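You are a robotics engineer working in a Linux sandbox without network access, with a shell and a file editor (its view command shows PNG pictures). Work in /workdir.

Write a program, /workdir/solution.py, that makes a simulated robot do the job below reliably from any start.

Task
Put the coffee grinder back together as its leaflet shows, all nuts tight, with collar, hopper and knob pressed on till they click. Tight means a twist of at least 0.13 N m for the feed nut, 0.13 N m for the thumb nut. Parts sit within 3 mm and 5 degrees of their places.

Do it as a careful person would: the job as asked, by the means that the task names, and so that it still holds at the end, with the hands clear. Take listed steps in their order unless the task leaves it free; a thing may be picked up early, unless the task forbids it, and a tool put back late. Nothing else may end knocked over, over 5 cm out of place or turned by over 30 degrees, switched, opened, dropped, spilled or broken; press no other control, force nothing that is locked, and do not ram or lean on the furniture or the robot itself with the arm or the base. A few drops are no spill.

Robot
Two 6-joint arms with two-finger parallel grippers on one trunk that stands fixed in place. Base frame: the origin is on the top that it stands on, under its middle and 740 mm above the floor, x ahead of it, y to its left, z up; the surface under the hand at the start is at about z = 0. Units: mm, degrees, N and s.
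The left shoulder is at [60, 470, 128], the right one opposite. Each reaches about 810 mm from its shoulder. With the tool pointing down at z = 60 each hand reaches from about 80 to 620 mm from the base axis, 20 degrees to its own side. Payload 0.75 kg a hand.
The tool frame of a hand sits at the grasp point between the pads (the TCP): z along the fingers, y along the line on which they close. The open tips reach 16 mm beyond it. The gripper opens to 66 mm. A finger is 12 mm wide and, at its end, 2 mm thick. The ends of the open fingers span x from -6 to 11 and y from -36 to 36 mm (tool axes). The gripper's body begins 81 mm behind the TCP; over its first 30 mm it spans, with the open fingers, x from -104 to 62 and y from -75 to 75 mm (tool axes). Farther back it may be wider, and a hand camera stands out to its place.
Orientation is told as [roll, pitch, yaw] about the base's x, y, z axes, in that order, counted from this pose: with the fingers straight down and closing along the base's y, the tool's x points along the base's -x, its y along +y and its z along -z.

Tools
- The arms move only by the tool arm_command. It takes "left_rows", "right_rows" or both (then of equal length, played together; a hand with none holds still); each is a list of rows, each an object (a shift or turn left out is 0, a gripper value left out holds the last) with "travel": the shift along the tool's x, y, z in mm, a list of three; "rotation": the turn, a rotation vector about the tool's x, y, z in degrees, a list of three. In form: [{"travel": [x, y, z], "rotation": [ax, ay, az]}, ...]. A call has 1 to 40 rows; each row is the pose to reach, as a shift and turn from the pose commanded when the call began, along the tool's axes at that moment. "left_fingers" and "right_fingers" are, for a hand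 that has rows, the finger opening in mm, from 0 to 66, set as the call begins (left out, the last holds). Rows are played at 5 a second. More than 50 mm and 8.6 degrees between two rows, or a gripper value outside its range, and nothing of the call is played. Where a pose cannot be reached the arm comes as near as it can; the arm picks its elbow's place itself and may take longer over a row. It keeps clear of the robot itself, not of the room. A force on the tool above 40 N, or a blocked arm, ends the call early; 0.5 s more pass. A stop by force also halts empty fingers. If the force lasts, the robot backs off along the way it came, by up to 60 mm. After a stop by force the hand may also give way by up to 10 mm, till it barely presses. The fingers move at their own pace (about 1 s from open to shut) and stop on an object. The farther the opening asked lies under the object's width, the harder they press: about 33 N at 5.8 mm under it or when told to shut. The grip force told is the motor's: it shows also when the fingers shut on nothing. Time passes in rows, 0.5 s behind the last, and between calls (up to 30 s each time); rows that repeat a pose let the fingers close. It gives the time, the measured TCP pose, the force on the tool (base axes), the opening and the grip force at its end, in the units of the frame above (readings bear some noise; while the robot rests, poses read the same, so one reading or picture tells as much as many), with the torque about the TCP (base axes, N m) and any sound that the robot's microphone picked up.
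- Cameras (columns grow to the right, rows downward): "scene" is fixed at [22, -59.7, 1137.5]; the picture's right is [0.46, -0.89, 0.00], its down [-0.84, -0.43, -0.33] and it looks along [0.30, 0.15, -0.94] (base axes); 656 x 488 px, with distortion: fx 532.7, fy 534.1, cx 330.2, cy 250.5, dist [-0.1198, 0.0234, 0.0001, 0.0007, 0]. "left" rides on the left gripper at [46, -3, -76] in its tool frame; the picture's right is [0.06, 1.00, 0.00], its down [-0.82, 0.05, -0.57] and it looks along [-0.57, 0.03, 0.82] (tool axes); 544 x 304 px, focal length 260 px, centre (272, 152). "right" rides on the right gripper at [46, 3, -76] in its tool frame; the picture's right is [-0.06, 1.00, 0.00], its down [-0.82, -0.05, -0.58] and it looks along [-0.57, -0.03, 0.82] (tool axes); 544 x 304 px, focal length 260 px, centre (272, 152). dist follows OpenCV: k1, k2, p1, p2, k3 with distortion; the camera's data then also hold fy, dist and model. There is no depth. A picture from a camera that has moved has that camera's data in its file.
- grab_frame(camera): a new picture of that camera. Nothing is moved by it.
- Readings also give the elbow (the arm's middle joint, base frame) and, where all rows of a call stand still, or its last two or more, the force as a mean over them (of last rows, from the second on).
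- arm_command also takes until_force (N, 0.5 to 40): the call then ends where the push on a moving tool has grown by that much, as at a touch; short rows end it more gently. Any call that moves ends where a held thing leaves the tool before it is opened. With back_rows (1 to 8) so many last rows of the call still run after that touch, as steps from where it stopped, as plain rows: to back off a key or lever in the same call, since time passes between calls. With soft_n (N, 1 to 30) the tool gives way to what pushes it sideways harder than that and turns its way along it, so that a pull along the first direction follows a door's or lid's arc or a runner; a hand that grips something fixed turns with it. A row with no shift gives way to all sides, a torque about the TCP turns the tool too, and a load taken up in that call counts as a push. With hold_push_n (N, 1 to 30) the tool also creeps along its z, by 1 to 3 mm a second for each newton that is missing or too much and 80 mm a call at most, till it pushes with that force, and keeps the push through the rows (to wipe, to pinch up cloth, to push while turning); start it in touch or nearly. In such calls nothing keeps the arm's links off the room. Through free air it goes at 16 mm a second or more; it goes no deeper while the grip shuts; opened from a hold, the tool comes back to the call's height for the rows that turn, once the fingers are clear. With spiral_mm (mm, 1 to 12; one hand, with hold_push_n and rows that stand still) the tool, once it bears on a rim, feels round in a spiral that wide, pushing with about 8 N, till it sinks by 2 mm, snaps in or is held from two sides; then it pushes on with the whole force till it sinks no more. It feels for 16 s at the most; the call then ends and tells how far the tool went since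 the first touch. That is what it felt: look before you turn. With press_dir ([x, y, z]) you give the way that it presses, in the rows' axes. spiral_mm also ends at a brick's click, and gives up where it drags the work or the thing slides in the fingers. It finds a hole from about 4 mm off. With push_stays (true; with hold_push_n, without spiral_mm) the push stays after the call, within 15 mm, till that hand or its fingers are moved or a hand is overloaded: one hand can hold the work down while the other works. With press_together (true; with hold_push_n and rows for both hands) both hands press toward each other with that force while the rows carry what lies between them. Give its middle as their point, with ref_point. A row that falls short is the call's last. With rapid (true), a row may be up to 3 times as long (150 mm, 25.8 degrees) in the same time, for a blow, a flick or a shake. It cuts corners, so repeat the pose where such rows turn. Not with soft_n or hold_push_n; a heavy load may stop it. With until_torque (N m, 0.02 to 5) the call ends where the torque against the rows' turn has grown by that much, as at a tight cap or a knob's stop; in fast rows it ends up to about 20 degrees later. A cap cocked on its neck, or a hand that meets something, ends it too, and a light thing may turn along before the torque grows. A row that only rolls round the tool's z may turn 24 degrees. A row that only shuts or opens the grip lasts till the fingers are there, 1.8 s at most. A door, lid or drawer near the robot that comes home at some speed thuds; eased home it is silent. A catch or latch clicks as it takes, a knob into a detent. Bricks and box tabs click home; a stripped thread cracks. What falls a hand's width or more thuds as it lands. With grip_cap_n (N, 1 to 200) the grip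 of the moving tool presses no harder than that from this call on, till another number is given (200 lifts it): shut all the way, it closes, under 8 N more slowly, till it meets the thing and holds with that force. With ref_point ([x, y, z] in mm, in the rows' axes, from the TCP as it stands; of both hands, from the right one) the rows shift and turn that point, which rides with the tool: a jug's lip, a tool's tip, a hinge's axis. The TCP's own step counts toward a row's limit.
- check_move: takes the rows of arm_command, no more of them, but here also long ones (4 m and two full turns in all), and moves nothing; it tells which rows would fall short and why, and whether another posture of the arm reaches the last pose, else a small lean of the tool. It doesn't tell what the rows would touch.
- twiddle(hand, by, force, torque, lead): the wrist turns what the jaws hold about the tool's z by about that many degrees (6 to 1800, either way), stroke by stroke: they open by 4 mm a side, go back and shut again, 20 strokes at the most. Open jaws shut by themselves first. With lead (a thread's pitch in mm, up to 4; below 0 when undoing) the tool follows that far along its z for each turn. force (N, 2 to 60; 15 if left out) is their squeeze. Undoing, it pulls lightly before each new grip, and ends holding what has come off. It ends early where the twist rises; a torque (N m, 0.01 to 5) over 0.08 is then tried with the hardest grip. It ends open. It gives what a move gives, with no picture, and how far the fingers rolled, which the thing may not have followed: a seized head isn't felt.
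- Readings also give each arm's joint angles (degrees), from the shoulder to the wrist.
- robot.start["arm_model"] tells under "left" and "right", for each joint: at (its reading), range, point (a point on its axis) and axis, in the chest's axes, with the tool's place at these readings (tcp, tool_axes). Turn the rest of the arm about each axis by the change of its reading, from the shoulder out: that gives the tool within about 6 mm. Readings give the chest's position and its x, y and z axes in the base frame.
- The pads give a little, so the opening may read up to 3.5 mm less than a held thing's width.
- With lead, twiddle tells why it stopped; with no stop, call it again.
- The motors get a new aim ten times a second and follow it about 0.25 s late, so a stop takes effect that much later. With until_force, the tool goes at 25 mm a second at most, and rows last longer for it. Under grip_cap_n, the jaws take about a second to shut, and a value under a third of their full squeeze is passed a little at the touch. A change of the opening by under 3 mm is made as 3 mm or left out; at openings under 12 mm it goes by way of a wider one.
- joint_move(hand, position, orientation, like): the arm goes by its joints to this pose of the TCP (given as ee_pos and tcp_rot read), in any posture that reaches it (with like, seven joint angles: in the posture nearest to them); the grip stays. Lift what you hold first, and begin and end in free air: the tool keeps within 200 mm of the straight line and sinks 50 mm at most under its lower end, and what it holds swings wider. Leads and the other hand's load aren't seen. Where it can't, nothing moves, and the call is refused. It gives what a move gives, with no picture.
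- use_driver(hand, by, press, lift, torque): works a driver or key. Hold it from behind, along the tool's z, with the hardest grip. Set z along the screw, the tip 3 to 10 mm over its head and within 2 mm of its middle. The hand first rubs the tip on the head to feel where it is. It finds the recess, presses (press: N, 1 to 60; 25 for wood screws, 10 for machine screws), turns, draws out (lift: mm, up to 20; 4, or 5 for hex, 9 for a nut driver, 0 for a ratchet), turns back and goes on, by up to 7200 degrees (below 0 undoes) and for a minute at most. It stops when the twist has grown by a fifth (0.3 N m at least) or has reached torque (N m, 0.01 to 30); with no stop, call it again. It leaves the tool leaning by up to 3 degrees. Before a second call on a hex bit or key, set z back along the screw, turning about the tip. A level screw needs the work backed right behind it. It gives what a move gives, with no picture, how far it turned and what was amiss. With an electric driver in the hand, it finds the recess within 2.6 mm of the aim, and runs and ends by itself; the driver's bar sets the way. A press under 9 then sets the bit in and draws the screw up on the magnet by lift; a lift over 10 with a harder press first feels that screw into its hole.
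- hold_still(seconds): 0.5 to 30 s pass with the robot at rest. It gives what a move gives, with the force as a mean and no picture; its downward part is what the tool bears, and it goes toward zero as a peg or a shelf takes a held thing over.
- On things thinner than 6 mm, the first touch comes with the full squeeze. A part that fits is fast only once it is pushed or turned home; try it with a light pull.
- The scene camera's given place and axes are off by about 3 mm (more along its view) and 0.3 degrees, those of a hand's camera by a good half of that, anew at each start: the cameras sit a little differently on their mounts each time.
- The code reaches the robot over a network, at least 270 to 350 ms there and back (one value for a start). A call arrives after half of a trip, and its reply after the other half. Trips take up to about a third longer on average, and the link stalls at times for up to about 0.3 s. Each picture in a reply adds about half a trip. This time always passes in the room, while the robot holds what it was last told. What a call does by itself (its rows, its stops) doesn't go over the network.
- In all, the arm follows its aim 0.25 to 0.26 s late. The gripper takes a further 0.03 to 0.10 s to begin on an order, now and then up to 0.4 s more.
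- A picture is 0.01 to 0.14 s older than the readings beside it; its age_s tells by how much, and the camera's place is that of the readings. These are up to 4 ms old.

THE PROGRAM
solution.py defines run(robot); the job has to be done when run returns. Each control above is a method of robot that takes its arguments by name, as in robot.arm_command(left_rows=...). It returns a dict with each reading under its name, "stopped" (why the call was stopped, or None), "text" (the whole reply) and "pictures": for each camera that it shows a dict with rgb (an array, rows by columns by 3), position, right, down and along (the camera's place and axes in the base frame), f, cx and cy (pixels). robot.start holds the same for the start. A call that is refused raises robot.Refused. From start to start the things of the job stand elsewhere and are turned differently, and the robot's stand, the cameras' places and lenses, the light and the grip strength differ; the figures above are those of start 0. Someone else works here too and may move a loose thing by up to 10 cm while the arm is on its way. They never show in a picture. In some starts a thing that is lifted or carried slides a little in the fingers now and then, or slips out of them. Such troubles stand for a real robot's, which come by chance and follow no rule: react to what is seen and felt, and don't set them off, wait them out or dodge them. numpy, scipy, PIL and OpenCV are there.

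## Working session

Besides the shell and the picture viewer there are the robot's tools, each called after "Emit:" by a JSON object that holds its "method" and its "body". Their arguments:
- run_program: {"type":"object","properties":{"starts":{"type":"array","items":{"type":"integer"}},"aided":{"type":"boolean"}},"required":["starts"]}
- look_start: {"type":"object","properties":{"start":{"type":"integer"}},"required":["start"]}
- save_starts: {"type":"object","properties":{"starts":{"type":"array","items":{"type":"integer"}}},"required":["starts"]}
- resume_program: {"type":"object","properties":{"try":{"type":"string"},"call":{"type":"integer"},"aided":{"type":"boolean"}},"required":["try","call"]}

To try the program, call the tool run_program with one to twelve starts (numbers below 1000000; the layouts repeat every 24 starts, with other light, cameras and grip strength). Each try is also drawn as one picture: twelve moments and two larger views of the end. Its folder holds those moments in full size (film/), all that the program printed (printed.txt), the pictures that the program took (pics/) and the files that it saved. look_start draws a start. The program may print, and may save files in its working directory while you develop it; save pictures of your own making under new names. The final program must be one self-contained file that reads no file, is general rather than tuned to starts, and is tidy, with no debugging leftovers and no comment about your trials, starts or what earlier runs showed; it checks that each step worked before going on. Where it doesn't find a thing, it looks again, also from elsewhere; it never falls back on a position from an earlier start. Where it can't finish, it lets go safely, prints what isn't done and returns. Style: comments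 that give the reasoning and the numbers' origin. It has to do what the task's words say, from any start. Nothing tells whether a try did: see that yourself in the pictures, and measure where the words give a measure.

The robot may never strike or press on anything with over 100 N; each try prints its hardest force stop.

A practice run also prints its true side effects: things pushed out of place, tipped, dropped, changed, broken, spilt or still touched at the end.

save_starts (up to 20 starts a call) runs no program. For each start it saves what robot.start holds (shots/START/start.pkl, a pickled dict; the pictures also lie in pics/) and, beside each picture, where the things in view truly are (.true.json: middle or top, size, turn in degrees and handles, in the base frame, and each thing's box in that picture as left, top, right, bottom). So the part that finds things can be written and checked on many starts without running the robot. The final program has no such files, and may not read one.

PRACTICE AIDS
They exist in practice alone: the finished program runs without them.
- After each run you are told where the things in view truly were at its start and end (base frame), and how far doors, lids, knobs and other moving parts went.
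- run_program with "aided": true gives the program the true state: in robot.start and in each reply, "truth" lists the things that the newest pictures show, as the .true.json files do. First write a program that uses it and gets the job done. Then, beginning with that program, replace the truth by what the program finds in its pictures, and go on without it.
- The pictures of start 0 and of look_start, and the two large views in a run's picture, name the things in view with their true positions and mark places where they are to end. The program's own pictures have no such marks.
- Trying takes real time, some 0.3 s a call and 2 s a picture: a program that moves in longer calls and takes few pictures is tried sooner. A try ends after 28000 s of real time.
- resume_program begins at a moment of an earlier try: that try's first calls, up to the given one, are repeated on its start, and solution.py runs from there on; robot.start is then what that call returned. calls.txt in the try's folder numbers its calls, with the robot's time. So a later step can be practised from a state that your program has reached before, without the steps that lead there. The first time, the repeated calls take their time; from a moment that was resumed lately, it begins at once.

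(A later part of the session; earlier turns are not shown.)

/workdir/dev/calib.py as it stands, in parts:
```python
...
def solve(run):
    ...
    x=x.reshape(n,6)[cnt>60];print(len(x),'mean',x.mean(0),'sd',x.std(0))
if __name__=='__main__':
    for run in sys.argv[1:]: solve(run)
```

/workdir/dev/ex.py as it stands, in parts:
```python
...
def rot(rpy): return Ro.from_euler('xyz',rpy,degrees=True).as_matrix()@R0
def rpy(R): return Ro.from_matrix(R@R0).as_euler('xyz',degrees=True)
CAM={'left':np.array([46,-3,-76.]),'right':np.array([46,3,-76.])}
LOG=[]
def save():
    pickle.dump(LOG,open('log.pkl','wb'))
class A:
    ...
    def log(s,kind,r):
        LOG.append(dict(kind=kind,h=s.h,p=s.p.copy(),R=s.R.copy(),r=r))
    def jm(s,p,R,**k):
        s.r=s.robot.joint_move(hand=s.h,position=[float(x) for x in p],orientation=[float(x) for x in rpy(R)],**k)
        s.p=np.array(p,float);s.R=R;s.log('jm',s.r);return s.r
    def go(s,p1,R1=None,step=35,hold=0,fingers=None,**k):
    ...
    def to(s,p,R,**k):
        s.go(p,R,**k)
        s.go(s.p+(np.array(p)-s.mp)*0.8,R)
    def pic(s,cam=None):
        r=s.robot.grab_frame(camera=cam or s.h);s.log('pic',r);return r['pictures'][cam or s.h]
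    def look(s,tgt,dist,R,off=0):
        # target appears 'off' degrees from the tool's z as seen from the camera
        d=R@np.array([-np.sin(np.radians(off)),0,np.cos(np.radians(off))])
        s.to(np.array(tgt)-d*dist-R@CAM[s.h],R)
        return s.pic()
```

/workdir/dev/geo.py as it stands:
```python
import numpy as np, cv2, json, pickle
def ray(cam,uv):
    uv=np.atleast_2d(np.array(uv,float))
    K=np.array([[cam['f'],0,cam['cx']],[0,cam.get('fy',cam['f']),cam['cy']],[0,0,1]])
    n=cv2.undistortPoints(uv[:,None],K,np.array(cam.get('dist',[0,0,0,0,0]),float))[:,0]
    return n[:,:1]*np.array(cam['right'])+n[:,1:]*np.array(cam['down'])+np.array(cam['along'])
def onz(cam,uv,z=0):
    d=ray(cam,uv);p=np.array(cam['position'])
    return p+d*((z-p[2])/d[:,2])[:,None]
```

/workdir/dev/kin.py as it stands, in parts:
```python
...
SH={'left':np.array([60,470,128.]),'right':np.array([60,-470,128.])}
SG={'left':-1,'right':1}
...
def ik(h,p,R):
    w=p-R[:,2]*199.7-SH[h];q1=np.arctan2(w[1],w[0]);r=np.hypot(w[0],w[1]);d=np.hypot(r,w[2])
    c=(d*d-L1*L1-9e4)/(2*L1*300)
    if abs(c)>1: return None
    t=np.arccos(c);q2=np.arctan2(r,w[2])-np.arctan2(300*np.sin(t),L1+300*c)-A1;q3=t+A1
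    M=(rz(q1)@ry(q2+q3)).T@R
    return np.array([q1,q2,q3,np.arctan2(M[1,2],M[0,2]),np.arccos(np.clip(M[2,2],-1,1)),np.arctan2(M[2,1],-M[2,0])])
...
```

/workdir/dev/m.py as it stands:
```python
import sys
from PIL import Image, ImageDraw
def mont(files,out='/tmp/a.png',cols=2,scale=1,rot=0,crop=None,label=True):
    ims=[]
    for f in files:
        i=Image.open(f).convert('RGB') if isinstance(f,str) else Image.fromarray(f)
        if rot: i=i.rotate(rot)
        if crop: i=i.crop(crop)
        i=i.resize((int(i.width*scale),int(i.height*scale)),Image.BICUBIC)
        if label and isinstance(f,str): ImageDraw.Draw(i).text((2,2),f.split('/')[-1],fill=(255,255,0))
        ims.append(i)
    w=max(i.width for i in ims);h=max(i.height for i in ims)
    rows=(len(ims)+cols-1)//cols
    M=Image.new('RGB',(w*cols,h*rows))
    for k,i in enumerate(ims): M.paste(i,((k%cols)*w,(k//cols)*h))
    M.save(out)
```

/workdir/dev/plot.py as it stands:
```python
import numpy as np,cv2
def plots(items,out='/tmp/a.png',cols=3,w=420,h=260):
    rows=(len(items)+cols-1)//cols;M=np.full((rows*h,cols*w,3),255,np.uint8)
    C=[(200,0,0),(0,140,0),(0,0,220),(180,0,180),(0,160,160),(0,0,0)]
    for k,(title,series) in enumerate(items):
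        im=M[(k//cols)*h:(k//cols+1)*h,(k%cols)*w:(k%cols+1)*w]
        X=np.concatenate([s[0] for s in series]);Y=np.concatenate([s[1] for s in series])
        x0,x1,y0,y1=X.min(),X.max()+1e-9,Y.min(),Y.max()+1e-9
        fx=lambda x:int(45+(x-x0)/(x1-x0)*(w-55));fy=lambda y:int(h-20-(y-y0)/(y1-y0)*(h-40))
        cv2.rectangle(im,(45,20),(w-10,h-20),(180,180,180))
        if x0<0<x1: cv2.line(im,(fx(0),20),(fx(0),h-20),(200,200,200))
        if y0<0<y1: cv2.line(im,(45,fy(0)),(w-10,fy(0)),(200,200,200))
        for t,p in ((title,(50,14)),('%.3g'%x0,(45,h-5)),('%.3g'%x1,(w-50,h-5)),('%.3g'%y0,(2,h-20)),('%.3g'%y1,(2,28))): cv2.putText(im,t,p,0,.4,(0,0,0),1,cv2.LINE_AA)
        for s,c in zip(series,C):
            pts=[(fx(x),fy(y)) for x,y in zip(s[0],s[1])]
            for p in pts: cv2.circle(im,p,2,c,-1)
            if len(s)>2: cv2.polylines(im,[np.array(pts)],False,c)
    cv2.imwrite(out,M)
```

View /tmp/a.png

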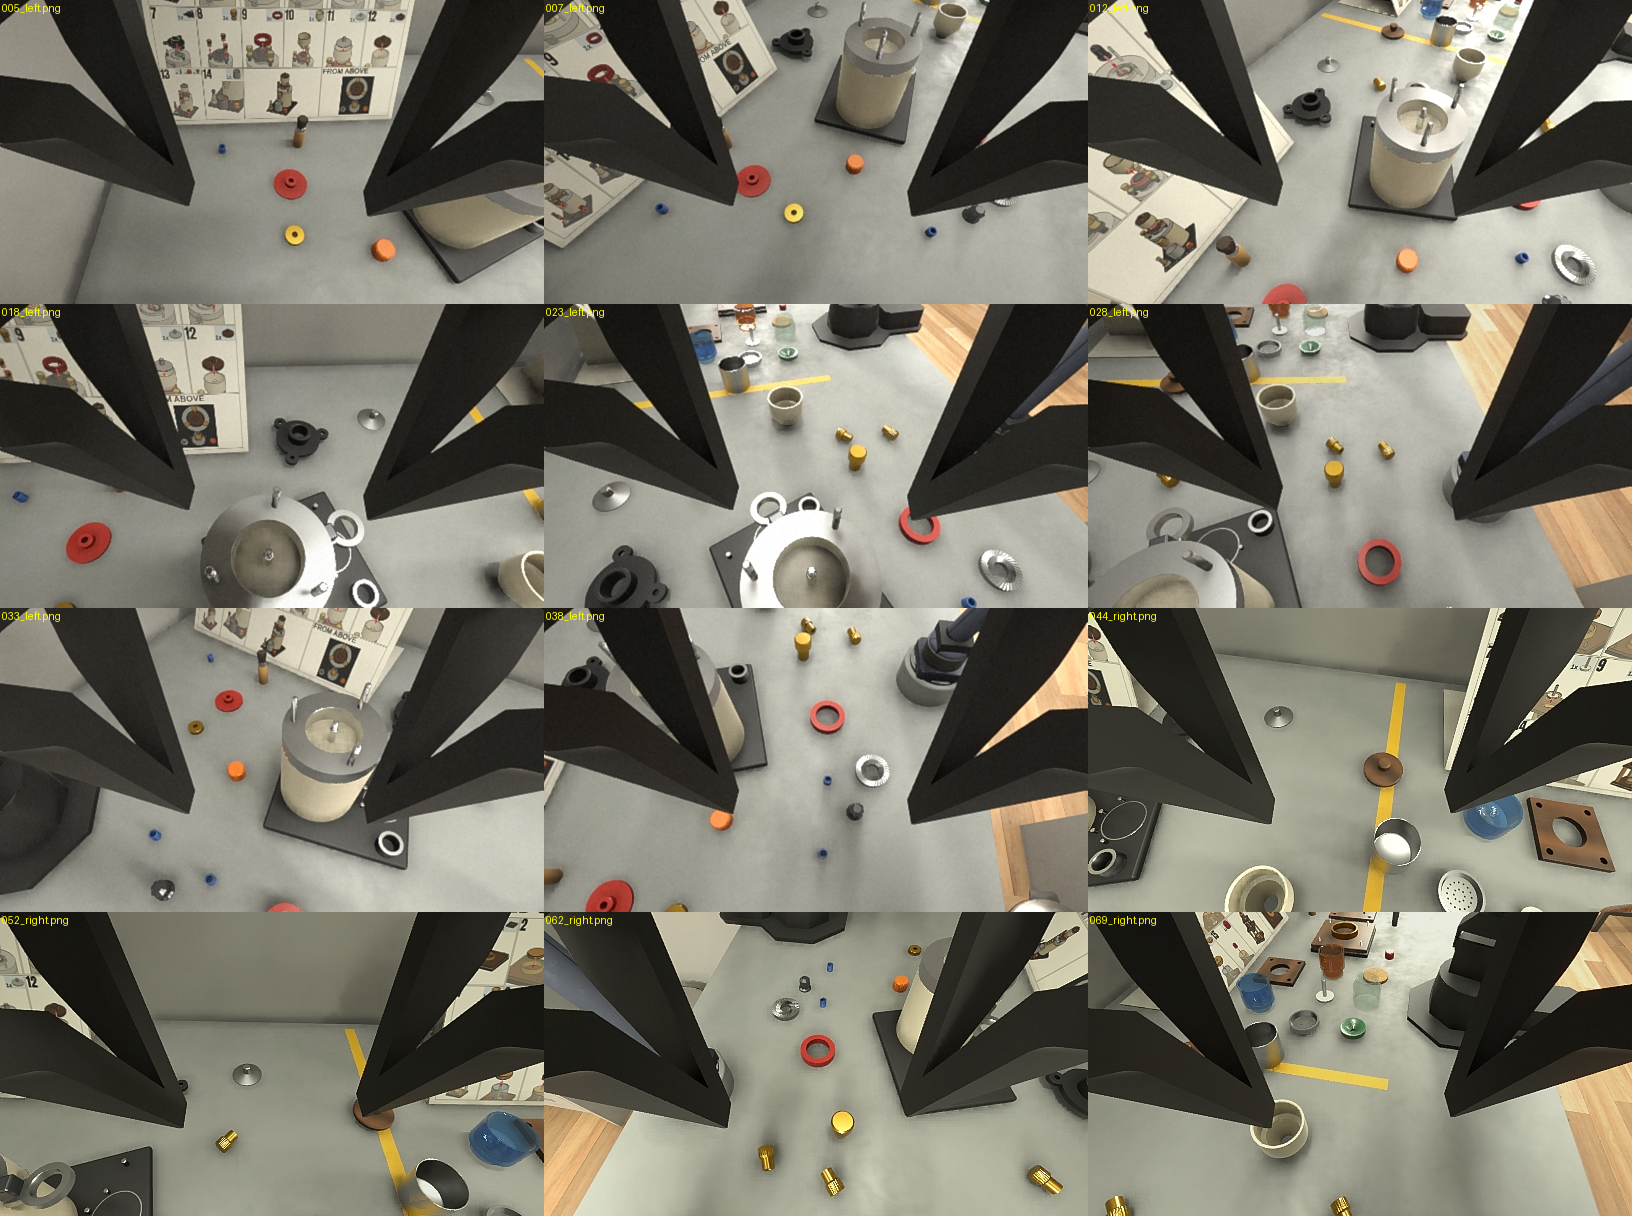

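```bash
cd /workdir; python3 -c "
import sys;sys.path.insert(0,'dev')
from geo import *
c=json.load(open('shots/5/pics/000_scene.json'))
print(onz(c,[(275,291)],15),onz(c,[(426,222)],30))
"
cat > solution.py <<'E'
import sys; sys.path.insert(0,'/workdir/dev')
from ex import *
from kin import *
SURVEY={'left':[(250,430,-10,0),(250,430,-60,5),(330,330,0,-10),(330,330,-70,0),(330,330,-140,10),(330,150,-10,0),(330,150,-60,-15),(330,150,-110,0),(330,150,-180,5),(200,130,-100,0),(200,130,-30,10),(200,130,30,0),(200,130,80,0),(170,280,-90,15),(170,280,-10,15)],
 'right':[(330,-250,10,0),(330,-250,70,5),(330,-250,130,0),(330,-100,0,-10),(330,-100,60,0),(330,-100,130,0),(330,-100,190,5),(190,-100,100,0),(190,-100,30,10),(190,-100,-30,0),(190,-100,-80,0),(170,-250,90,15),(170,-250,0,15)]}
P={'left':[('washer',314,375,4),('carrier',395,370,6),('spring',463,476,8),('brush',472,348,40),('knob',291,252,10),('feed',111,232,13),('burr',89,171,4),('collar',160,91,7),('holder',543,83,17)],
 'right':[('lid',502,-264,15),('cup',381,-291,28),('hopper',327,-177,25),('nut',451,-47,10),('guard',582,-66,11),('nut',208,-92,10),('spout',211,-29,21)]}
def run(robot):
    arms={h:A(robot,h) for h in SURVEY}
    def tag(t): LOG[-1]['tag']=t
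    for h,a in arms.items(): a.jm([230,-SG[h]*430,300],rot([0,0,0]))
    for h,a in arms.items():
        for x,y,yaw,pitch in SURVEY[h]:
            a.go([x,y,280],rot([0,pitch,yaw]),hold=2,step=25);a.pic();tag('survey')
        a.go([230,-SG[h]*430,300],rot([0,0,0]),step=25)
    for h,a in arms.items():
        a.go([420,-SG[h]*330,420],rot([0,-50,0]))
        for w in (56,46,36,26,16,8,0,66):
            r=a.go(a.p,fingers=w,hold=8);a.pic();tag(('finger',r[h+'_gripper_width']))
        for name,x,y,z in P[h]:
            nat=np.degrees(np.arctan2(y-SH[h][1],x-60));far=np.hypot(y-SH[h][1],x-60)>540
            if name=='holder': nat=-25
            for dy,pitch,d in ((0,-10,150),(0,-35,140),(25,-30,140)) if far else ((0,10,135),(0,-35,140),(-40,-10,125)):
                R=rot([0,pitch,nat+dy]);dd=R@np.array([-np.sin(np.radians(26)),0,np.cos(np.radians(26))]);p=np.array([x,y,z])-dd*(d+z)-R@CAM[h]
                a.go([a.p[0],a.p[1],max(a.p[2],280 if np.linalg.norm(a.p-p)>130 else 90)],step=25)
                a.go([p[0],p[1],a.p[2]],R,step=25);a.to(p,R,step=25);a.pic();tag(name)
        a.go([a.p[0],a.p[1],280],step=25)
        a.go([230,-SG[h]*430,300],rot([0,0,0]),step=25)
    L,Rr=arms['left'],arms['right']
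    Rr.go([300,-40,400],rot([0,-65,90]),step=25)
    for yaw in (0,-45,-90,-135,-180):
        L.to([300,170,290],rot([0,0,yaw]),step=25);Rr.pic();tag(('gripper',L.r['left_ee_pos'],L.r['left_tcp_rot'],L.r['left_joint angles']))
    L.go([230,430,300],rot([0,0,0]),step=25)
    for yaw,pitch,d,z in ((90,-15,230,100),(100,-40,200,130),(60,-20,230,30),(120,-30,250,60),(90,0,160,150),(140,0,160,150),(40,0,160,150)):
        Rr.go([Rr.p[0],Rr.p[1],300],step=25) if z==150 else None
        Rr.look([345,85,z] if z<150 else [330,135,z],d,rot([0,pitch,yaw]) if z<150 else rot([0,-28,yaw]),24);tag('base')
    save()
E
```

```text
[[284.14350215 273.06926156  15.        ]] [[ 300.55417571 -150.9143695    30.        ]]
```

Emit:
{"method": "run_program", "body": {"starts": [5]}}

```text
start 5: the program ran to its end; ended at 699 s after 379 calls; force stops 20, the hardest at 170 N; side effects: none; picture: runs/011_start5/film.png
truly, at the start (base frame, mm): grinder motor base middle [340.0, 116.0, 88.0], turned 18.0 degrees; thrust washer middle [314.0, 375.0, 4.0], turned -159.0 degrees; burr carrier middle [395.0, 370.0, 6.0], turned 51.0 degrees; lower burr middle [89.0, 171.0, 4.0], turned 99.0 degrees; die spring middle [463.0, 476.0, 8.0], turned 57.0 degrees; upper burr holder middle [543.0, 83.0, 17.0], turned -51.0 degrees; bean guard middle [582.0, -66.0, 11.0], turned -122.0 degrees; hopper lid middle [502.0, -264.0, 15.0], turned -121.0 degrees; grounds spout middle [211.0, -29.0, 21.0], turned 160.0 degrees; cleaning brush middle [472.0, 348.0, 34.0], turned 39.0 degrees; dosing cup middle [381.0, -291.0, 28.0], turned 94.0 degrees; feed nut middle [111.0, 232.0, 13.0], turned -128.0 degrees; thumb nut middle [127.0, -79.0, 10.0], turned -65.0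 degrees; thumb nut middle [451.0, -47.0, 10.0], turned -39.0 degrees; thumb nut middle [208.0, -92.0, 10.0], turned 130.0 degrees; grind collar middle [160.0, 91.0, 7.0], turned -150.0 degrees
truly, at the end (base frame, mm): 
mit at 48 N (the readings are from after the stop); the commanded pose is now the measured one
STOP stopped in row 5 (left hand): the force on the tool passed its limit at 40 N (the readings are from after the stop); the commanded pose is now the measured one
STOP stopped in row 4 (left hand): the force on the tool passed its limit at 50 N (the readings are from after the stop); the commanded pose is now the measured one
STOP stopped in row 10 (left hand): the force on the tool passed its limit at 45 N (the readings are from after the stop); the commanded pose is now the measured one
STOP stopped in row 9 (left hand): the force on the tool passed its limit at 78 N (the readings are from after the stop); the commanded pose is now the measured one
STOP stopped in row 7 (left hand): the arm was blocked (upper arm on something outside); the commanded pose is now the measured one
STOP stopped in row 4 (right hand): the arm was blocked (hand on something outside); the commanded pose is now the measured one
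STOP stopped in row 4 (right hand): the force on the tool passed its limit at 63 N (the readings are from after the stop); the commanded pose is now the measured one
STOP stopped in row 7 (right hand): the arm was blocked (hand on something outside); the commanded pose is now the measured one
STOP stopped in row 3 (right hand): the force on the tool passed its limit at 40 N (the readings are from after the stop); the commanded pose is now the measured one
STOP stopped in row 3 (right hand): the force on the tool passed its limit at 94 N (the readings are from after the stop); the commanded pose is now the measured one
STOP stopped in row 7 (right hand): the force on the tool passed its limit at 40 N (the readings are from after the stop); the commanded pose is now the measured one
STOP stopped in row 9 (right hand): the force on the tool passed its limit at 56 N (the readings are from after the stop); the commanded pose is now the measured one
STOP stopped in row 3 (right hand): the force on the tool passed its limit at 58 N (the readings are from after the stop); the commanded pose is now the measured one
STOP stopped in row 7 (right hand): the force on the tool passed its limit at 170 N (the readings are from after the stop); the commanded pose is now the measured one
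STOP stopped in row 5 (right hand): the force on the tool passed its limit at 40 N (the readings are from after the stop) (hand on the robot's body); the commanded pose is now the measured one
```

```bash
cd /workdir; python3 - <<'E'
import sys,glob,pickle;sys.path.insert(0,'dev')
from m import *
from ex import *
np.set_printoptions(precision=0,suppress=True,linewidth=200)
L=pickle.load(open('runs/011_start5/log.pkl','rb'))
n=0
for i,l in enumerate(L):
    h=l['h']
    if 'tag' in l and l['tag']!='survey' and l['tag'][0]!='finger': print(i,l['tag'][0:7] if isinstance(l['tag'],str) else 'g',end='; ')
    if l['r']['stopped'] and n<30:
        n+=1
        if n<3 or (h=='right' and n<14): print('\n',i,h,L[i-1]['p'],rpy(L[i-1]['R']),l['p'],rpy(l['R']),l['r'][h+'_ee_pos'],l['r'][h+'_joint angles'],l['r'][h+'_elbow'],l['r'][h+'_wrist_force'],l['r']['stopped'][:90])
ims=[l['r']['pictures'][l['h']]['rgb'] for l in L if l.get('tag',' ')[0]=='finger']
print([l['tag'] for l in L if l.get('tag',' ')[0]=='finger'])
mont(ims[:8],'/tmp/a.png',3,1)
E
```

```text
81 washer; 86 washer; 91 washer; 96 carrier; 101 carrier; 106 carrier; 111 spring; 116 spring; 121 spring; 
 124 left [457. 355. 280.] [  0.  10. -16.] [457. 355. 125.] [  0.  10. -16.] [500.5, 476.6, 23.3] [-0.2, 12.7, 0.0, 131.6, -171.5, 9.3, 172.5] [184.0, 469.9, 407.8] [12.2, 0.9, -1.8] stopped in row 7 (left hand): the force on the tool passed its limit at 44 N (the readings
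126 brush; 131 brush; 136 brush; 
 139 left [287. 260. 280.] [  0.  10. -43.] [287. 260.  67.] [  0.  10. -43.] [321.1, 255.9, 25.4] [58.4, 4.2, 0.0, 139.5, -68.5, 36.3, 104.1] [103.1, 401.0, 423.1] [2.3, 0.7, -0.8] stopped in row 3 (left hand): the force on the tool passed its limit at 45 N (the readings
141 knob; 146 knob; 151 knob; 156 feed; 161 feed; 166 feed; 171 burr; 176 burr; 181 burr; 186 collar; 191 collar; 196 collar; 201 holder; 206 holder; 211 holder; 235 lid; 240 lid; 245 lid; 250 cup; 255 cup; 260 cup; 265 hopper; 270 hopper; 275 hopper; 280 nut; 285 nut; 290 nut; 295 guard; 300 guard; 305 guard; 310 nut; 315 nut; 320 nut; 325 spout; 330 spout; 335 spout; 341 g; 344 g; 347 g; 350 g; 353 g; 357 base; 360 base; 363 base; 366 base; 370 base; 374 base; 378 base; [('finger', 55.9), ('finger', 46.0), ('finger', 36.0), ('finger', 25.9), ('finger', 16.1), ('finger', 7.9), ('finger', 0.0), ('finger', 66.0), ('finger', 55.9), ('finger', 46.0), ('finger', 36.0), ('finger', 25.9), ('finger', 16.1), ('finger', 7.9), ('finger', 0.0), ('finger', 65.5)]
```

View /tmp/a.png

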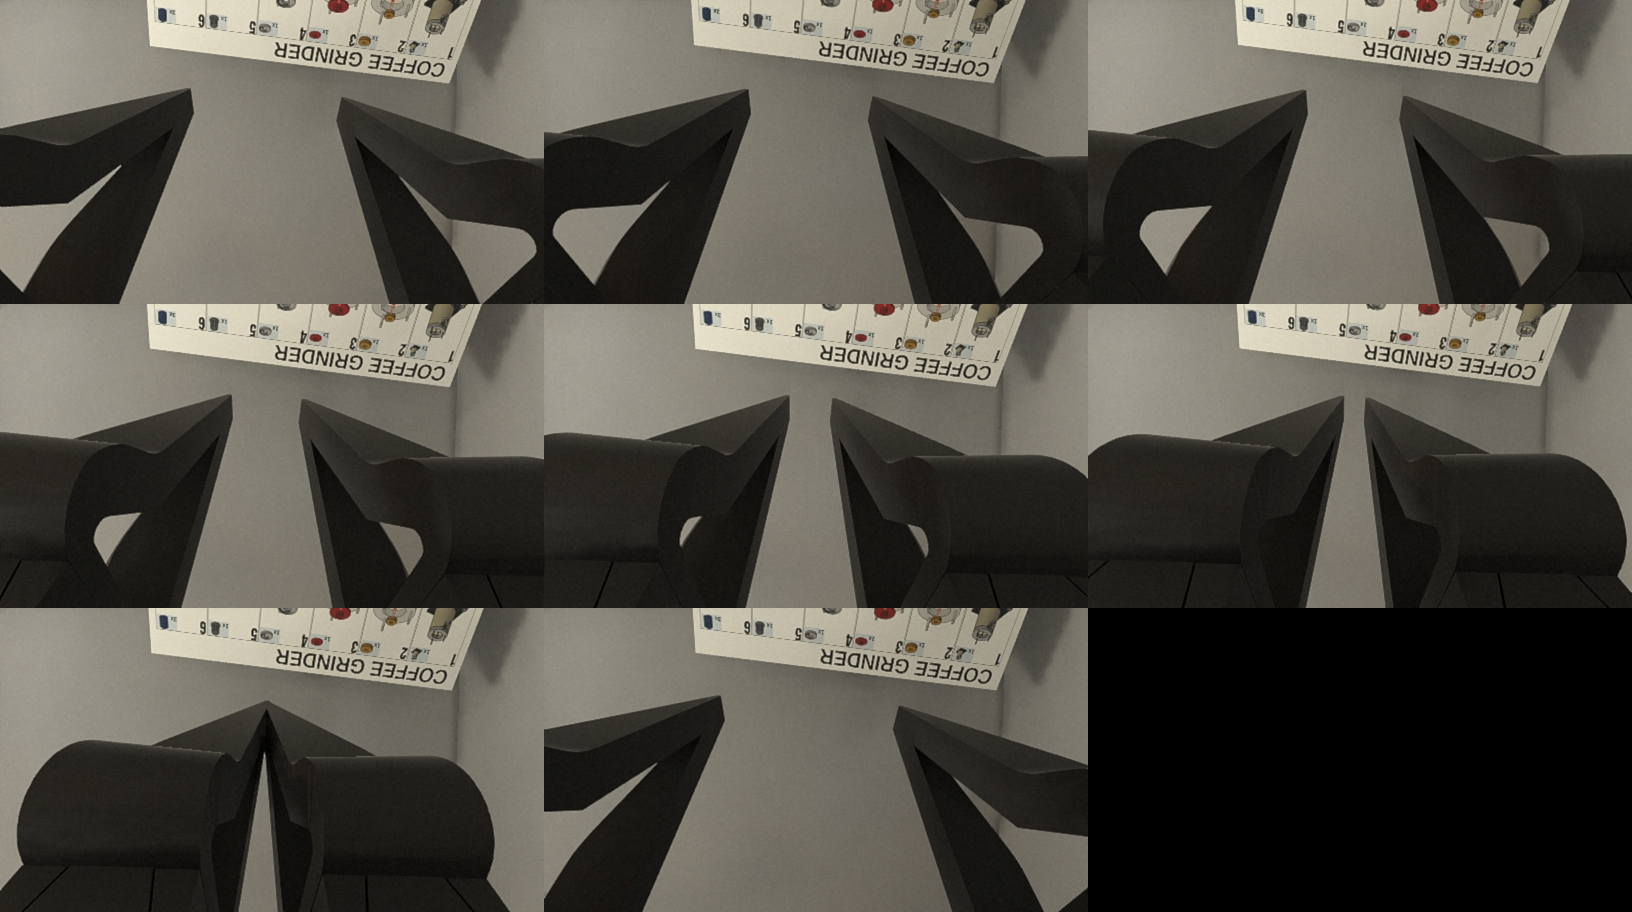

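```bash
cd /workdir; cat > dev/finger.py <<'E'
import sys,glob,pickle;sys.path.insert(0,'/workdir/dev')
from m import *
from ex import *
import cv2
from scipy.ndimage import map_coordinates,gaussian_filter
from scipy.optimize import least_squares
np.set_printoptions(precision=2,suppress=True,linewidth=200)
L=pickle.load(open('runs/011_start5/log.pkl','rb'))
D=[(l['h'],l['tag'][1],l['r']['pictures'][l['h']]['rgb']) for l in L if l.get('tag',' ')[0]=='finger']
def mount(h):
    s=1 if h=='left' else -1
    al=np.array([-.5741,.0344*s,.8181]);r=np.array([.06*s,.9982,0]);al/=np.linalg.norm(al);r-=al*(r@al);r/=np.linalg.norm(r)
    return np.array([46.45,-2.6*s,-75.65]),np.array([r,np.cross(al,r),al]).T
def proj(X,h,dm):
    p,R=mount(h);c=(X-p-dm)@R;return c[:,:2]/c[:,2:]*260.2+[272,152]
# initial guess from two hand-read pictures (left cam, left finger: opening 66 and 16)
def tri(uvs):
    A=[];b=[];p,R=mount('left')
    for uv,w,s in uvs:
        d=R@np.r_[(np.array(uv)-[272,152])/260.2,1];d/=np.linalg.norm(d);o=p-[0,s*w/2,0];o=o*[1,s,1];d=d*[1,s,1]
        M=np.eye(3)-np.outer(d,d);A+=[M];b+=[M@o]
    return np.linalg.solve(sum(A),sum(b))
print('A',tri([((177,88),66,-1),((355,98),66,1),((245,92),16,-1),((288,94),16,1)]))
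print('B',tri([((180,112),66,-1),((349,122),66,1),((245,116),16,-1),((287,118),16,1)]))
print('D',tri([((152,137),0,-1),((378,148),0,1),((100,137),16,-1),((437,152),16,1)]))
print('C',tri([((89,304),66,-1),((413,304),66,1),((205,304),16,-1),((311,304),16,1)]))
print('E',tri([((90,133),0,-1),((440,150),0,1),((52,131),8,-1),((480,150),8,1)]))
print('E2',tri([((215,146),0,-1),((312,150),0,1),((155,143),16,-1),((376,152),16,1)]))
print('F',tri([((17,225),0,-1),((494,225),0,1)]))
def edges(x):
    A=x[0:3];B=x[3:6];Dd=np.array([x[6],x[7],-20]);C=np.array([x[8],x[9],-45])
    return [(A,Dd,np.linspace(.08,.8,14)),(A,B,np.linspace(.2,.8,5)),(B,C,np.linspace(.05,.85,16))]
def pts(x,h,w,dm):
    U=[];T=[]
    for s in(-1,1):
        for a,b,t in edges(x):
            X=(a+(b-a)*t[:,None]+[0,w/2,0])*[1,s,1];u=proj(X,h,dm);d=u[-1]-u[0];U+=[u];T+=[np.tile([-d[1],d[0]]/np.linalg.norm(d),(len(t),1))]
    return np.vstack(U),np.vstack(T)
def meas(g,u,n,R):
    s=np.arange(-R,R+.01,.25);P=u[:,None]+n[:,None]*s[None,:,None]-.5*0
    v=map_coordinates(g,[P[...,1],P[...,0]],order=1,mode='nearest');gr=np.abs(np.gradient(v,axis=1));k=gr.argmax(1)
    wt=np.clip(gr-.6*gr.max(1,keepdims=True),0,None)*(np.abs(s[None]-s[k][:,None])<1.6)
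    ok=(gr.max(1)>2)&(u[:,0]>3)&(u[:,0]<540)&(u[:,1]<300)
    return u+n*((wt*s).sum(1)/(wt.sum(1)+1e-9))[:,None],ok
if __name__=='__main__':
    x=np.r_[6,0,16,-6,0,16,20,22,-15,3,np.zeros(6)].astype(float)
    x[6:8]=eval(sys.argv[1]);x[8:10]=eval(sys.argv[2]);x[:6]=eval(sys.argv[3])
    D=[d for d in D if d[1]>5]
    G=[gaussian_filter(cv2.cvtColor(d[2],cv2.COLOR_RGB2GRAY).astype(float),.7) for d in D]
    dm=lambda x,h:x[10:13] if h=='left' else x[13:16]
    for R in (12,8,5,3,3):
        M=[]
        for (h,w,_),g in zip(D,G):
            u,n=pts(x,h,w,dm(x,h));M+=[(n,)+meas(g,u,n,R)]
        o=least_squares(lambda x:np.concatenate([((pts(x,h,w,dm(x,h))[0]-m)*n).sum(1)[ok] for (h,w,_),(n,m,ok) in zip(D,M)]+[x[10:]/2]),x,loss='cauchy',f_scale=R/8);x=o.x
        print(x,np.median(np.abs(o.fun)))
    DM={'left':[],'right':[]}
    for s in range(20):
        d=pickle.load(open(f'shots/{s}/start.pkl','rb'))
        for h in DM:
            g=gaussian_filter(cv2.cvtColor(d['pictures'][h]['rgb'],cv2.COLOR_RGB2GRAY).astype(float),.7);y=np.zeros(3)
            for R in (12,8,5,3):
                u,n=pts(x,h,66,y);m,ok=meas(g,u,n,R);y=least_squares(lambda y:((pts(x,h,66,y)[0]-m)*n).sum(1)[ok],y,loss='cauchy',f_scale=R/8).x
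            DM[h]+=[y]
    for h in DM: print(h,np.median(DM[h],0),np.std(DM[h],0),DM[h][0],DM[h][5])
E
python3 dev/finger.py "(18,22)" "(-15,3)" "(6,0,16,-5,0,16)"
```

```text
A [ 8.73  0.05 16.04]
B [-1.46  0.37 16.46]
D [ 24.46  17.72 -42.09]
C [-16.83   4.23 -46.71]
E [ 27.95  23.6  -46.84]
E2 [ 26.96   6.6  -46.98]
F [ 28.82  20.08 -61.21]
[  9.68  -0.24  11.88  -1.42   0.13   9.96  14.3   12.73 -20.98   5.6    0.2    2.31  -4.31  -0.2    0.54  -3.41] 0.2446860806054508
[  9.5    0.06  15.73  -0.46  -0.17  15.17  15.59  17.37 -22.65   6.09   0.17   2.29  -0.55  -0.17   0.52   0.28] 0.17593759996443464
[  9.5    0.08  15.97  -0.58  -0.13  14.99  15.85  18.44 -22.83   6.15   0.17   2.28  -0.42  -0.17   0.51   0.43] 0.18762309447275075
[  9.49   0.07  15.99  -0.6   -0.13  14.86  15.8   18.63 -22.81   6.14   0.17   2.28  -0.44  -0.17   0.52   0.42] 0.18861343095942318
[  9.49   0.07  16.01  -0.59  -0.13  14.85  15.83  18.54 -22.82   6.14   0.17   2.28  -0.43  -0.17   0.52   0.43] 0.18604623991193509
left [ 0.81 -0.1  -1.52] [1.33 0.97 1.61] [-0.36 -0.13 -0.9 ] [ 0.21  2.27 -0.45]
right [ 0.66 -0.05 -0.82] [1.25 1.07 1.73] [-2.4 -0.3  0.6] [-0.11  0.51  0.27]
```

```bash
cd /workdir; cat > dev/fit5.py <<'E'
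import pickle,numpy as np,sys
sys.path.insert(0,'/workdir/dev')
from ex import *
from kin import *
from plot import plots
np.set_printoptions(precision=2,suppress=True,linewidth=160)
LOG=pickle.load(open('runs/009_start3/log.pkl','rb'));h='left'
qc=np.degrees([ik(h,l['p'],l['R']) for l in LOG]);qm=np.degrees([ik(h,np.array(l['r']['left_ee_pos']),rot(l['r']['left_tcp_rot'])) for l in LOG])
E=(qm-qc)[1:];D=np.diff(qm,axis=0);step=np.linalg.norm(np.diff([l['p'] for l in LOG],axis=0),axis=1)
ok=np.abs(D).max(1)<2.5
plots([('err%d vs moved'%j,[(D[ok&(step<2),j],E[ok&(step<2),j]),(D[ok&(step>=2),j],E[ok&(step>=2),j])]) for j in range(6)],h=260,w=500)
E
python3 dev/fit5.py
```

```text
(no output)
```

View /tmp/a.png

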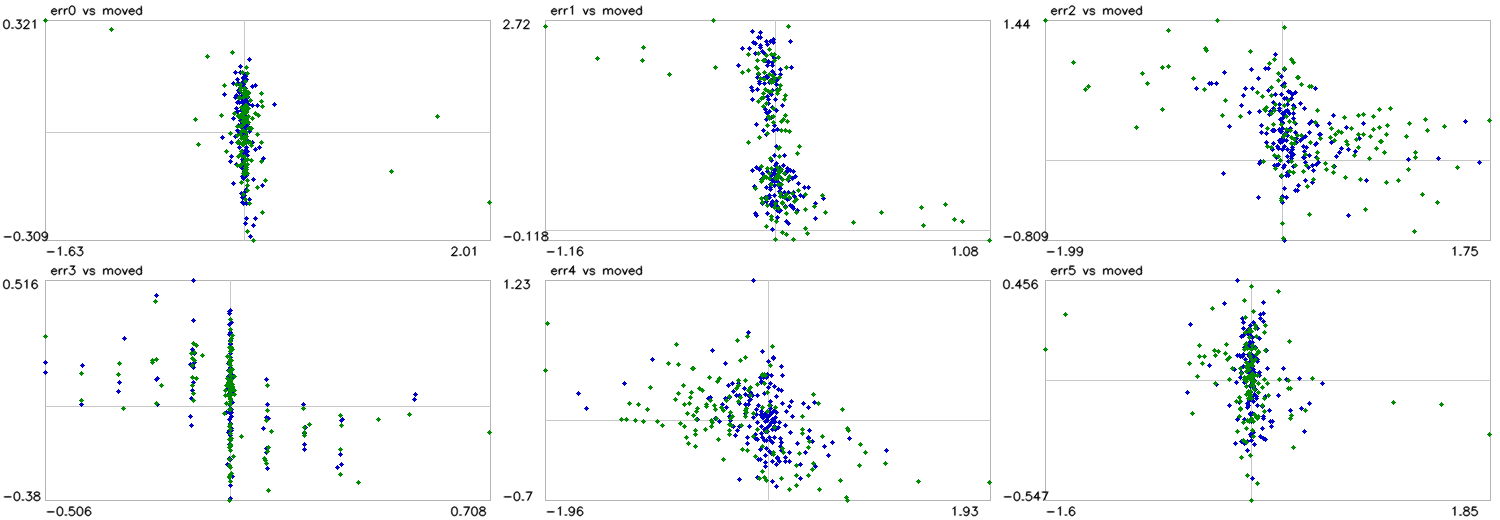

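```bash
cd /workdir; mkdir -p src; cat > src/a_head.py <<'E'
"""Put the coffee grinder back together, step by step as its leaflet shows.

Units are mm, degrees and newtons; joint angles alone are in radians. A pose is
a 4 x 4 matrix in the base frame.
"""
import itertools

import cv2
import numpy as np
from scipy.optimize import least_squares
from scipy.spatial.transform import Rotation


class Failed(Exception):
    """A step can't be done; the text says why."""


# ------------------------------------------------------------------ geometry

UP = np.array([0.0, 0.0, 1.0])
TOOL_DOWN = np.diag([-1.0, 1.0, -1.0])  # the tool's axes at roll = pitch = yaw = 0


def unit(v):
    return v / (np.linalg.norm(v, axis=-1, keepdims=True) + 1e-12)


def rot_y(a):
    c, s = np.cos(a), np.sin(a)
    return np.array([[c, 0, s], [0, 1, 0], [-s, 0, c]])


def rot_z(a):
    c, s = np.cos(a), np.sin(a)
    return np.array([[c, -s, 0], [s, c, 0], [0, 0, 1]])


def turn(vector):
    """The rotation matrix of a rotation vector in degrees."""
    return cv2.Rodrigues(np.radians(np.asarray(vector, float)))[0]


def turn_of(R):
    """The rotation vector of a matrix, in degrees."""
    return Rotation.from_matrix(R).as_rotvec(degrees=True)


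def pose(p=(0, 0, 0), R=np.eye(3)):
    T = np.eye(4)
    T[:3, :3], T[:3, 3] = R, p
    return T


def upright(x, y, z=0.0, yaw=0.0):
    return pose((x, y, z), rot_z(np.radians(yaw)))


def inv(T):
    return pose(-T[:3, :3].T @ T[:3, 3], T[:3, :3].T)


def apply(T, points):
    return np.asarray(points, float) @ T[:3, :3].T + T[:3, 3]


def shifted(T, by):
    return pose(T[:3, 3] + by, T[:3, :3])


def heading(v):
    return np.degrees(np.arctan2(v[1], v[0]))


def level(angle):
    """The level unit vector with that heading."""
    return np.array([np.cos(np.radians(angle)), np.sin(np.radians(angle)), 0.0])


def wrap(angle, period=360.0):
    return (angle + period / 2) % period - period / 2


def angle_between(a, b):
    return np.degrees(np.arccos(np.clip(unit(a) @ unit(b), -1, 1)))


def tool_axes(yaw, lean=0.0):
    """Fingers down, closing level; lean > 0 swings the tips ahead, toward the yaw, and
    the camera, which rides behind them, down."""
    return rot_z(np.radians(yaw)) @ rot_y(np.radians(-lean)) @ TOOL_DOWN


# ---------------------------------------------------------------- kinematics
# Link lengths are those of robot.start["arm_model"] with all joints turned to zero.

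SHOULDER = {"left": np.array([60.0, 470.0, 128.0]), "right": np.array([60.0, -470.0, 128.0])}
UPPER_ARM = np.array([59.55, 0.0, 300.0])
FOREARM = 300.0
HAND = 199.7  # wrist to TCP


def joints_of(side, angles):
    """Six angles from the seven told: the third is a dummy, and the left arm is mirrored."""
    q = np.radians(np.array(angles, float)[[0, 1, 3, 4, 5, 6]])
    if side == "left":
        q[[0, 3, 5]] *= -1
    return q


def links(side, q):
    """Elbow, wrist, tool pose and the six joint axes."""
    R1 = rot_z(q[0])
    R2 = R1 @ rot_y(q[1])
    R3 = R2 @ rot_y(q[2])
    R4 = R3 @ rot_z(q[3])
    R6 = R4 @ rot_y(q[4]) @ rot_z(q[5])
    elbow = SHOULDER[side] + R2 @ UPPER_ARM
    wrist = elbow + FOREARM * R3[:, 2]
    axes = np.array([UP, R1[:, 1], R1[:, 1], R3[:, 2], R4[:, 1], R6[:, 2]])
    return elbow, wrist, pose(wrist + HAND * R6[:, 2], R6), axes


def forward(side, q):
    return links(side, q)[2]


def jacobian(side, q, point):
    """Shift (mm) of a point that rides with the tool, and turn (degrees), per joint."""
    elbow, wrist, _, axes = links(side, q)
    pivots = np.array([SHOULDER[side], SHOULDER[side], elbow, wrist, wrist, wrist])
    return np.vstack([np.cross(axes, point - pivots).T, np.degrees(axes.T)])


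def inverse(side, T):
    """The joint angles with the elbow up and the wrist bent down, or None out of reach."""
    w = T[:3, 3] - HAND * T[:3, 2] - SHOULDER[side]
    upper, kink = np.linalg.norm(UPPER_ARM), np.arctan2(UPPER_ARM[0], UPPER_ARM[2])
    c = (w @ w - upper ** 2 - FOREARM ** 2) / (2 * upper * FOREARM)
    if abs(c) > 1:
        return None
    bend = np.arccos(c)
    waist = np.arctan2(w[1], w[0])
    shoulder = (np.arctan2(np.hypot(w[0], w[1]), w[2]) - kink
                - np.arctan2(FOREARM * np.sin(bend), upper + FOREARM * c))
    M = (rot_z(waist) @ rot_y(shoulder + bend + kink)).T @ T[:3, :3]
    return np.array([waist, shoulder, bend + kink, np.arctan2(M[1, 2], M[0, 2]),
                     np.arccos(np.clip(M[2, 2], -1, 1)), np.arctan2(M[2, 1], -M[2, 0])])

E
cat > src/b_camera.py <<'E'

# ------------------------------------------------------------------- cameras

# The corners of one finger in the tool frame, y counted from its pad, triangulated from
# hand pictures at several openings: the tip's two corners, points farther back on the
# two long edges, and the bulge on the camera's side.
TIP_NEAR, TIP_FAR = np.array([8.75, 0.07, 17.1]), np.array([-1.35, -0.13, 16.0])
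BACK_NEAR, BACK_FAR = np.array([15.1, 18.5, -18.9]), np.array([-23.6, 6.1, -43.9])
FINGER_HULLS = (
    np.array([TIP_NEAR, TIP_FAR, BACK_FAR, (24, 18, -41), (26, 6, -46), (-26, 20, -46)]),
    np.array([(24, 18, -41), (27.4, 24, -46), (26.4, 6, -46), (30, 23, -57), (28, 6, -60),
              (20, 26, -69), (20, 6, -69), BACK_FAR]))


def finger_points(points, width, side):
    """Points of one finger (side is -1 or 1) in the tool frame at an opening."""
    return (points + [0, width / 2, 0]) * [1, side, 1]


class View:
    """A hand camera's picture. Its poses follow the arm's calibration as that improves."""

    def __init__(self, arm, picture):
        self.arm = arm
        self.rgb = np.asarray(picture["rgb"])
        self.f = picture["f"]
        # Array indices count pixel middles, the told centre counts pixel corners.
        self.centre = np.array([picture["cx"], picture["cy"]]) - 0.5
        self.read = camera_pose(picture) @ inv(arm.told_mount)
        self.q, self.width = arm.q.copy(), arm.width
        self.update()

    def update(self):
        self.tool = self.arm.true_pose(self.read, self.q)
        self.camera = self.tool @ self.arm.mount
        self.eye = self.camera[:3, 3]
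        self.free = self.finger_mask()

    def project(self, points, camera=None):
        """Pixels and depths of points."""
        camera = self.camera if camera is None else camera
        c = (points - camera[:3, 3]) @ camera[:3, :3]
        return c[..., :2] / np.maximum(c[..., 2:], 1.0) * self.f + self.centre, c[..., 2]

    def rays(self, pixels):
        """Directions in the camera's own axes."""
        n = (np.asarray(pixels, float) - self.centre) / self.f
        return unit(np.concatenate([n, np.ones_like(n[..., :1])], -1))

    def finger_mask(self):
        """1 where no finger is in the way, with 3 px to spare."""
        mask = np.ones(self.rgb.shape[:2], np.uint8)
        for side, hull in itertools.product((-1, 1), FINGER_HULLS):
            uv, _ = self.project(finger_points(hull, self.width, side), self.arm.mount)
            cv2.fillConvexPoly(mask, cv2.convexHull(np.round(uv).astype(np.int32)), 0)
        return cv2.erode(mask, np.ones((7, 7), np.uint8))

    def sees(self, uv, border=2):
        """Which pixels lie in the picture and clear of the fingers."""
        rows, cols = self.free.shape
        u, v = np.round(np.clip(uv, -1, cols)).astype(int).T
        inside = (u >= border) & (u < cols - border) & (v >= border) & (v < rows - border)
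        return inside & (self.free[np.clip(v, 0, rows - 1), np.clip(u, 0, cols - 1)] > 0)


def camera_pose(picture):
    u, _, vt = np.linalg.svd(np.array([picture[k] for k in ("right", "down", "along")], float).T)
    return pose(picture["position"], u @ vt)


def sample(image, uv):
    """Bilinear values at an array of pixels (rows of points)."""
    uv = np.asarray(uv, np.float32)
    return cv2.remap(image, uv[..., 0], uv[..., 1], cv2.INTER_LINEAR,
                     borderMode=cv2.BORDER_REPLICATE)


# --------------------------------------------------------------- calibration
# The fingertips truly lie up to 6 degrees from where they are read. That error is a
# steady offset of each joint, so it is found once, from what the pictures share.


def seat_camera(arm, views):
    """Find where the camera sits on its gripper from the fingers' outline.

    The fingers are alike in every picture and the background is not, so the mean
    picture shows their edges alone.
    """
    grey = cv2.GaussianBlur(np.mean([v.rgb.mean(2) for v in views], 0).astype(np.float32),
                            (0, 0), 0.7)
    view = views[0]
    edges = ((TIP_NEAR, BACK_NEAR, np.linspace(0.08, 0.8, 14)),
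             (TIP_NEAR, TIP_FAR, np.linspace(0.2, 0.8, 5)),
             (TIP_FAR, BACK_FAR, np.linspace(0.05, 0.85, 16)))
    points = np.vstack([finger_points(a + np.outer(t, b - a), view.width, side)
                        for side in (-1, 1) for a, b, t in edges])
    along = np.vstack([np.tile((b - a) * [1, side, 1], (len(t), 1))
                       for side in (-1, 1) for a, b, t in edges])

    def pixels(shift, nudge=0.0):
        return view.project(points + nudge * along, shifted(arm.told_mount, shift))[0]

    shift = np.zeros(3)
    for reach in (20, 10, 5, 3):
        uv = pixels(shift)
        normal = unit((pixels(shift, 0.01) - uv)[:, ::-1] * [-1, 1])
        steps = np.arange(-reach, reach + 0.01, 0.25)
        slope = np.abs(np.gradient(sample(grey, uv[:, None] + normal[:, None] * steps[:, None]),
                                   axis=1))
        found = uv + normal * steps[slope.argmax(1), None]
        shift = least_squares(lambda s: ((pixels(s) - found) * normal).sum(1), shift,
                              loss="cauchy", f_scale=reach / 8).x
    arm.mount = shifted(arm.told_mount, shift)


def matched_rays(views):
    """For features found in two pictures: the pictures' numbers and the two rays."""
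    sift = cv2.SIFT_create(500, contrastThreshold=0.015)
    found = []
    for view in views:
        keys, codes = sift.detectAndCompute(cv2.cvtColor(view.rgb, cv2.COLOR_RGB2GRAY),
                                            cv2.erode(view.free, np.ones((9, 9), np.uint8)))
        if len(keys) < 2:
            found.append(None)
            continue
        # SIFT's doubled picture puts its points a quarter pixel too far.
        found.append((view.rays(np.array([k.pt for k in keys]) - 0.25), unit(np.sqrt(codes))))
    first, second, rays_a, rays_b = [], [], [], []
    for i, j in itertools.combinations([k for k, f in enumerate(found) if f], 2):
        gap = np.sqrt(np.maximum(2 - 2 * found[i][1] @ found[j][1].T, 0))
        best, two = gap.argmin(1), np.partition(gap, 1, axis=1)
        # Lowe's ratio test, both ways; 40 a pair keep the busy leaflets from ruling.
        good = np.flatnonzero((two[:, 0] < 0.8 * two[:, 1])
                              & (gap.argmin(0)[best] == np.arange(len(best))))
        good = good[np.argsort(two[good, 0] / two[good, 1])[:40]]
        first += [i] * len(good)
        second += [j] * len(good)
        rays_a += list(found[i][0][good])
        rays_b += list(found[j][0][best[good]])
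    return np.array(first), np.array(second), np.array(rays_a), np.array(rays_b)


def calibrate(arms, views):
    """Set the joint offsets so that the rays of matched features meet.

    Returns the points where they meet.
    """
    first, second, rays_a, rays_b = matched_rays(views)
    seats = [arm.mount.copy() for arm in arms]
    # Per arm: six offsets (degrees), the camera's shift from where the fingers put it
    # (mm) and its turn (degrees), each with the spread that is to be expected.
    spread = np.tile([1.0] * 3 + [3.0] * 3 + [0.4] * 3 + [0.2] * 3, len(arms))

    def meet(x):
        for arm, seat, p in zip(arms, seats, x.reshape(len(arms), -1)):
            arm.offset = np.radians(p[:6])
            arm.mount = pose(seat[:3, 3] + p[6:9], turn(p[9:]) @ seat[:3, :3])
        cameras = np.array([v.arm.true_pose(v.read, v.q) @ v.arm.mount for v in views])
        a = np.einsum("nij,nj->ni", cameras[first, :3, :3], rays_a)
        b = np.einsum("nij,nj->ni", cameras[second, :3, :3], rays_b)
        baseline = cameras[second, :3, 3] - cameras[first, :3, 3]
        # Each ray's angle to the plane through the baseline and the other ray, in pixels.
        across_a, across_b = np.cross(baseline, a), np.cross(baseline, b)
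        miss = (across_a * b).sum(1) / np.sqrt((across_a ** 2 + across_b ** 2).sum(1) + 1)
        normal = np.cross(a, b)
        depth = (across_b * normal).sum(1) / ((normal ** 2).sum(1) + 1e-9)
        return miss * views[0].f, cameras[first, :3, 3] + a * depth[:, None], depth

    x = np.zeros(len(spread))
    # The tolerance narrows from what 6 degrees make to the features' own scatter.
    for tolerance in (20, 12, 8, 5, 3, 2, 1.4, 1, 0.7, 0.5, 0.5, 0.5):
        miss, points, depth = meet(x)
        weight = (depth > 60) * (points[:, 2] > -30 - 5 * tolerance) / (
            1 + (miss / tolerance) ** 2) ** 2 / tolerance ** 2
        J = np.array([(meet(x + 1e-3 * e)[0] - miss) / 1e-3 for e in np.eye(len(x))]).T
        x -= np.linalg.solve(J.T @ (J * weight[:, None]) + np.diag(spread ** -2),
                             J.T @ (weight * miss) + x / spread ** 2)
    miss, points, depth = meet(x)
    for view in views:
        view.update()
    good = (np.abs(miss) < 1) & (depth > 60)
    return points[good], x, np.median(np.abs(miss[np.abs(miss) < 3])), len(miss)

E
cat > dev/t_cal.py <<'E'
import sys,pickle,time;sys.path.insert(0,'/workdir/dev')
exec(open('/workdir/src/a_head.py').read()+open('/workdir/src/b_camera.py').read())
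np.set_printoptions(precision=2,suppress=True,linewidth=200)
def read_pose(r,h): return pose(r[h+'_ee_pos'],Rotation.from_euler('xyz',r[h+'_tcp_rot'],degrees=True).as_matrix()@TOOL_DOWN)
class FA:
    def __init__(s,h,st):
        s.side=h;s.offset=np.zeros(6);s.told_mount=inv(read_pose(st,h))@camera_pose(st['pictures'][h]);s.mount=s.told_mount.copy()
    def true_pose(s,T,q): return forward(s.side,q+s.offset)@inv(forward(s.side,q))@T
def load(run,start):
    st=pickle.load(open(f'/workdir/shots/{start}/start.pkl','rb'));L=pickle.load(open(run+'/log.pkl','rb'))
    arms={h:FA(h,st) for h in('left','right')};V=[]
    for l in L:
        h=l['h'];a=arms[h]
        if l['kind']!='pic': a.q=joints_of(h,l['r'][h+'_joint angles']);a.width=l['r'][h+'_gripper_width']
        else: v=View(a,l['r']['pictures'][h]);v.tag=l.get('tag','survey');V.append(v)
    S=[v for v in V if v.tag=='survey']
    for h,a in arms.items(): seat_camera(a,[v for v in S if v.arm is a]);print(h,'seat',a.mount[:3,3]-a.told_mount[:3,3])
    for v in V: v.update()
    t=time.time();P,x,med,n=calibrate(list(arms.values()),S);print(x.reshape(2,-1),len(P),n,med,time.time()-t)
    for v in V: v.update()
    return arms,V,P
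if __name__=='__main__':
    from plot import plots
    it=[]
    for run,s in(('runs/010_start4',4),('runs/010_start5',5),('runs/011_start5',5)):
        arms,V,P=load(run,s);P=P[(np.abs(P[:,0]-300)<600)&(np.abs(P[:,1])<900)&(P[:,2]>-30)&(P[:,2]<300)]
        it+=[('xz',[(P[:,0],P[:,2])]),('xy',[(-P[:,1],P[:,0])])]
    plots(it,cols=2,w=700,h=330)
E
python3 dev/t_cal.py
```

```text
left seat [-0.64 -0.07  1.3 ]
right seat [ 1.33 -1.96 -3.22]
[[-0.83 -0.19 -0.19  1.78 -1.15  2.58  0.46 -0.27 -0.05 -0.    0.18  0.06]
 [-0.6  -0.18 -0.52  0.93  0.6   3.29 -0.17  0.19 -0.09  0.02  0.04 -0.02]] 1535 4776 0.26526982691242385 2.1902201175689697
left seat [0.4  2.06 1.29]
right seat [-1.28 -0.16  1.33]
[[ 0.23 -0.45  0.06 -2.82 -1.32 -1.23 -0.54  0.11  0.02 -0.11  0.03 -0.03]
 [-0.34 -0.04  0.18 -0.75  0.53 -3.18  0.06  0.32 -0.   -0.13  0.13 -0.08]] 1019 4307 0.2963163190029353 1.8485944271087646
left seat [0.38 2.07 1.22]
right seat [-1.27 -0.16  1.3 ]
[[ 0.41 -0.68 -0.02 -2.9  -1.1  -1.26 -0.48  0.12 -0.16 -0.08  0.06 -0.03]
 [-0.14 -0.28  0.02 -0.93  0.82 -3.22  0.01  0.19  0.01 -0.13  0.15 -0.05]] 996 4240 0.34455141459519983 1.8761441707611084
```

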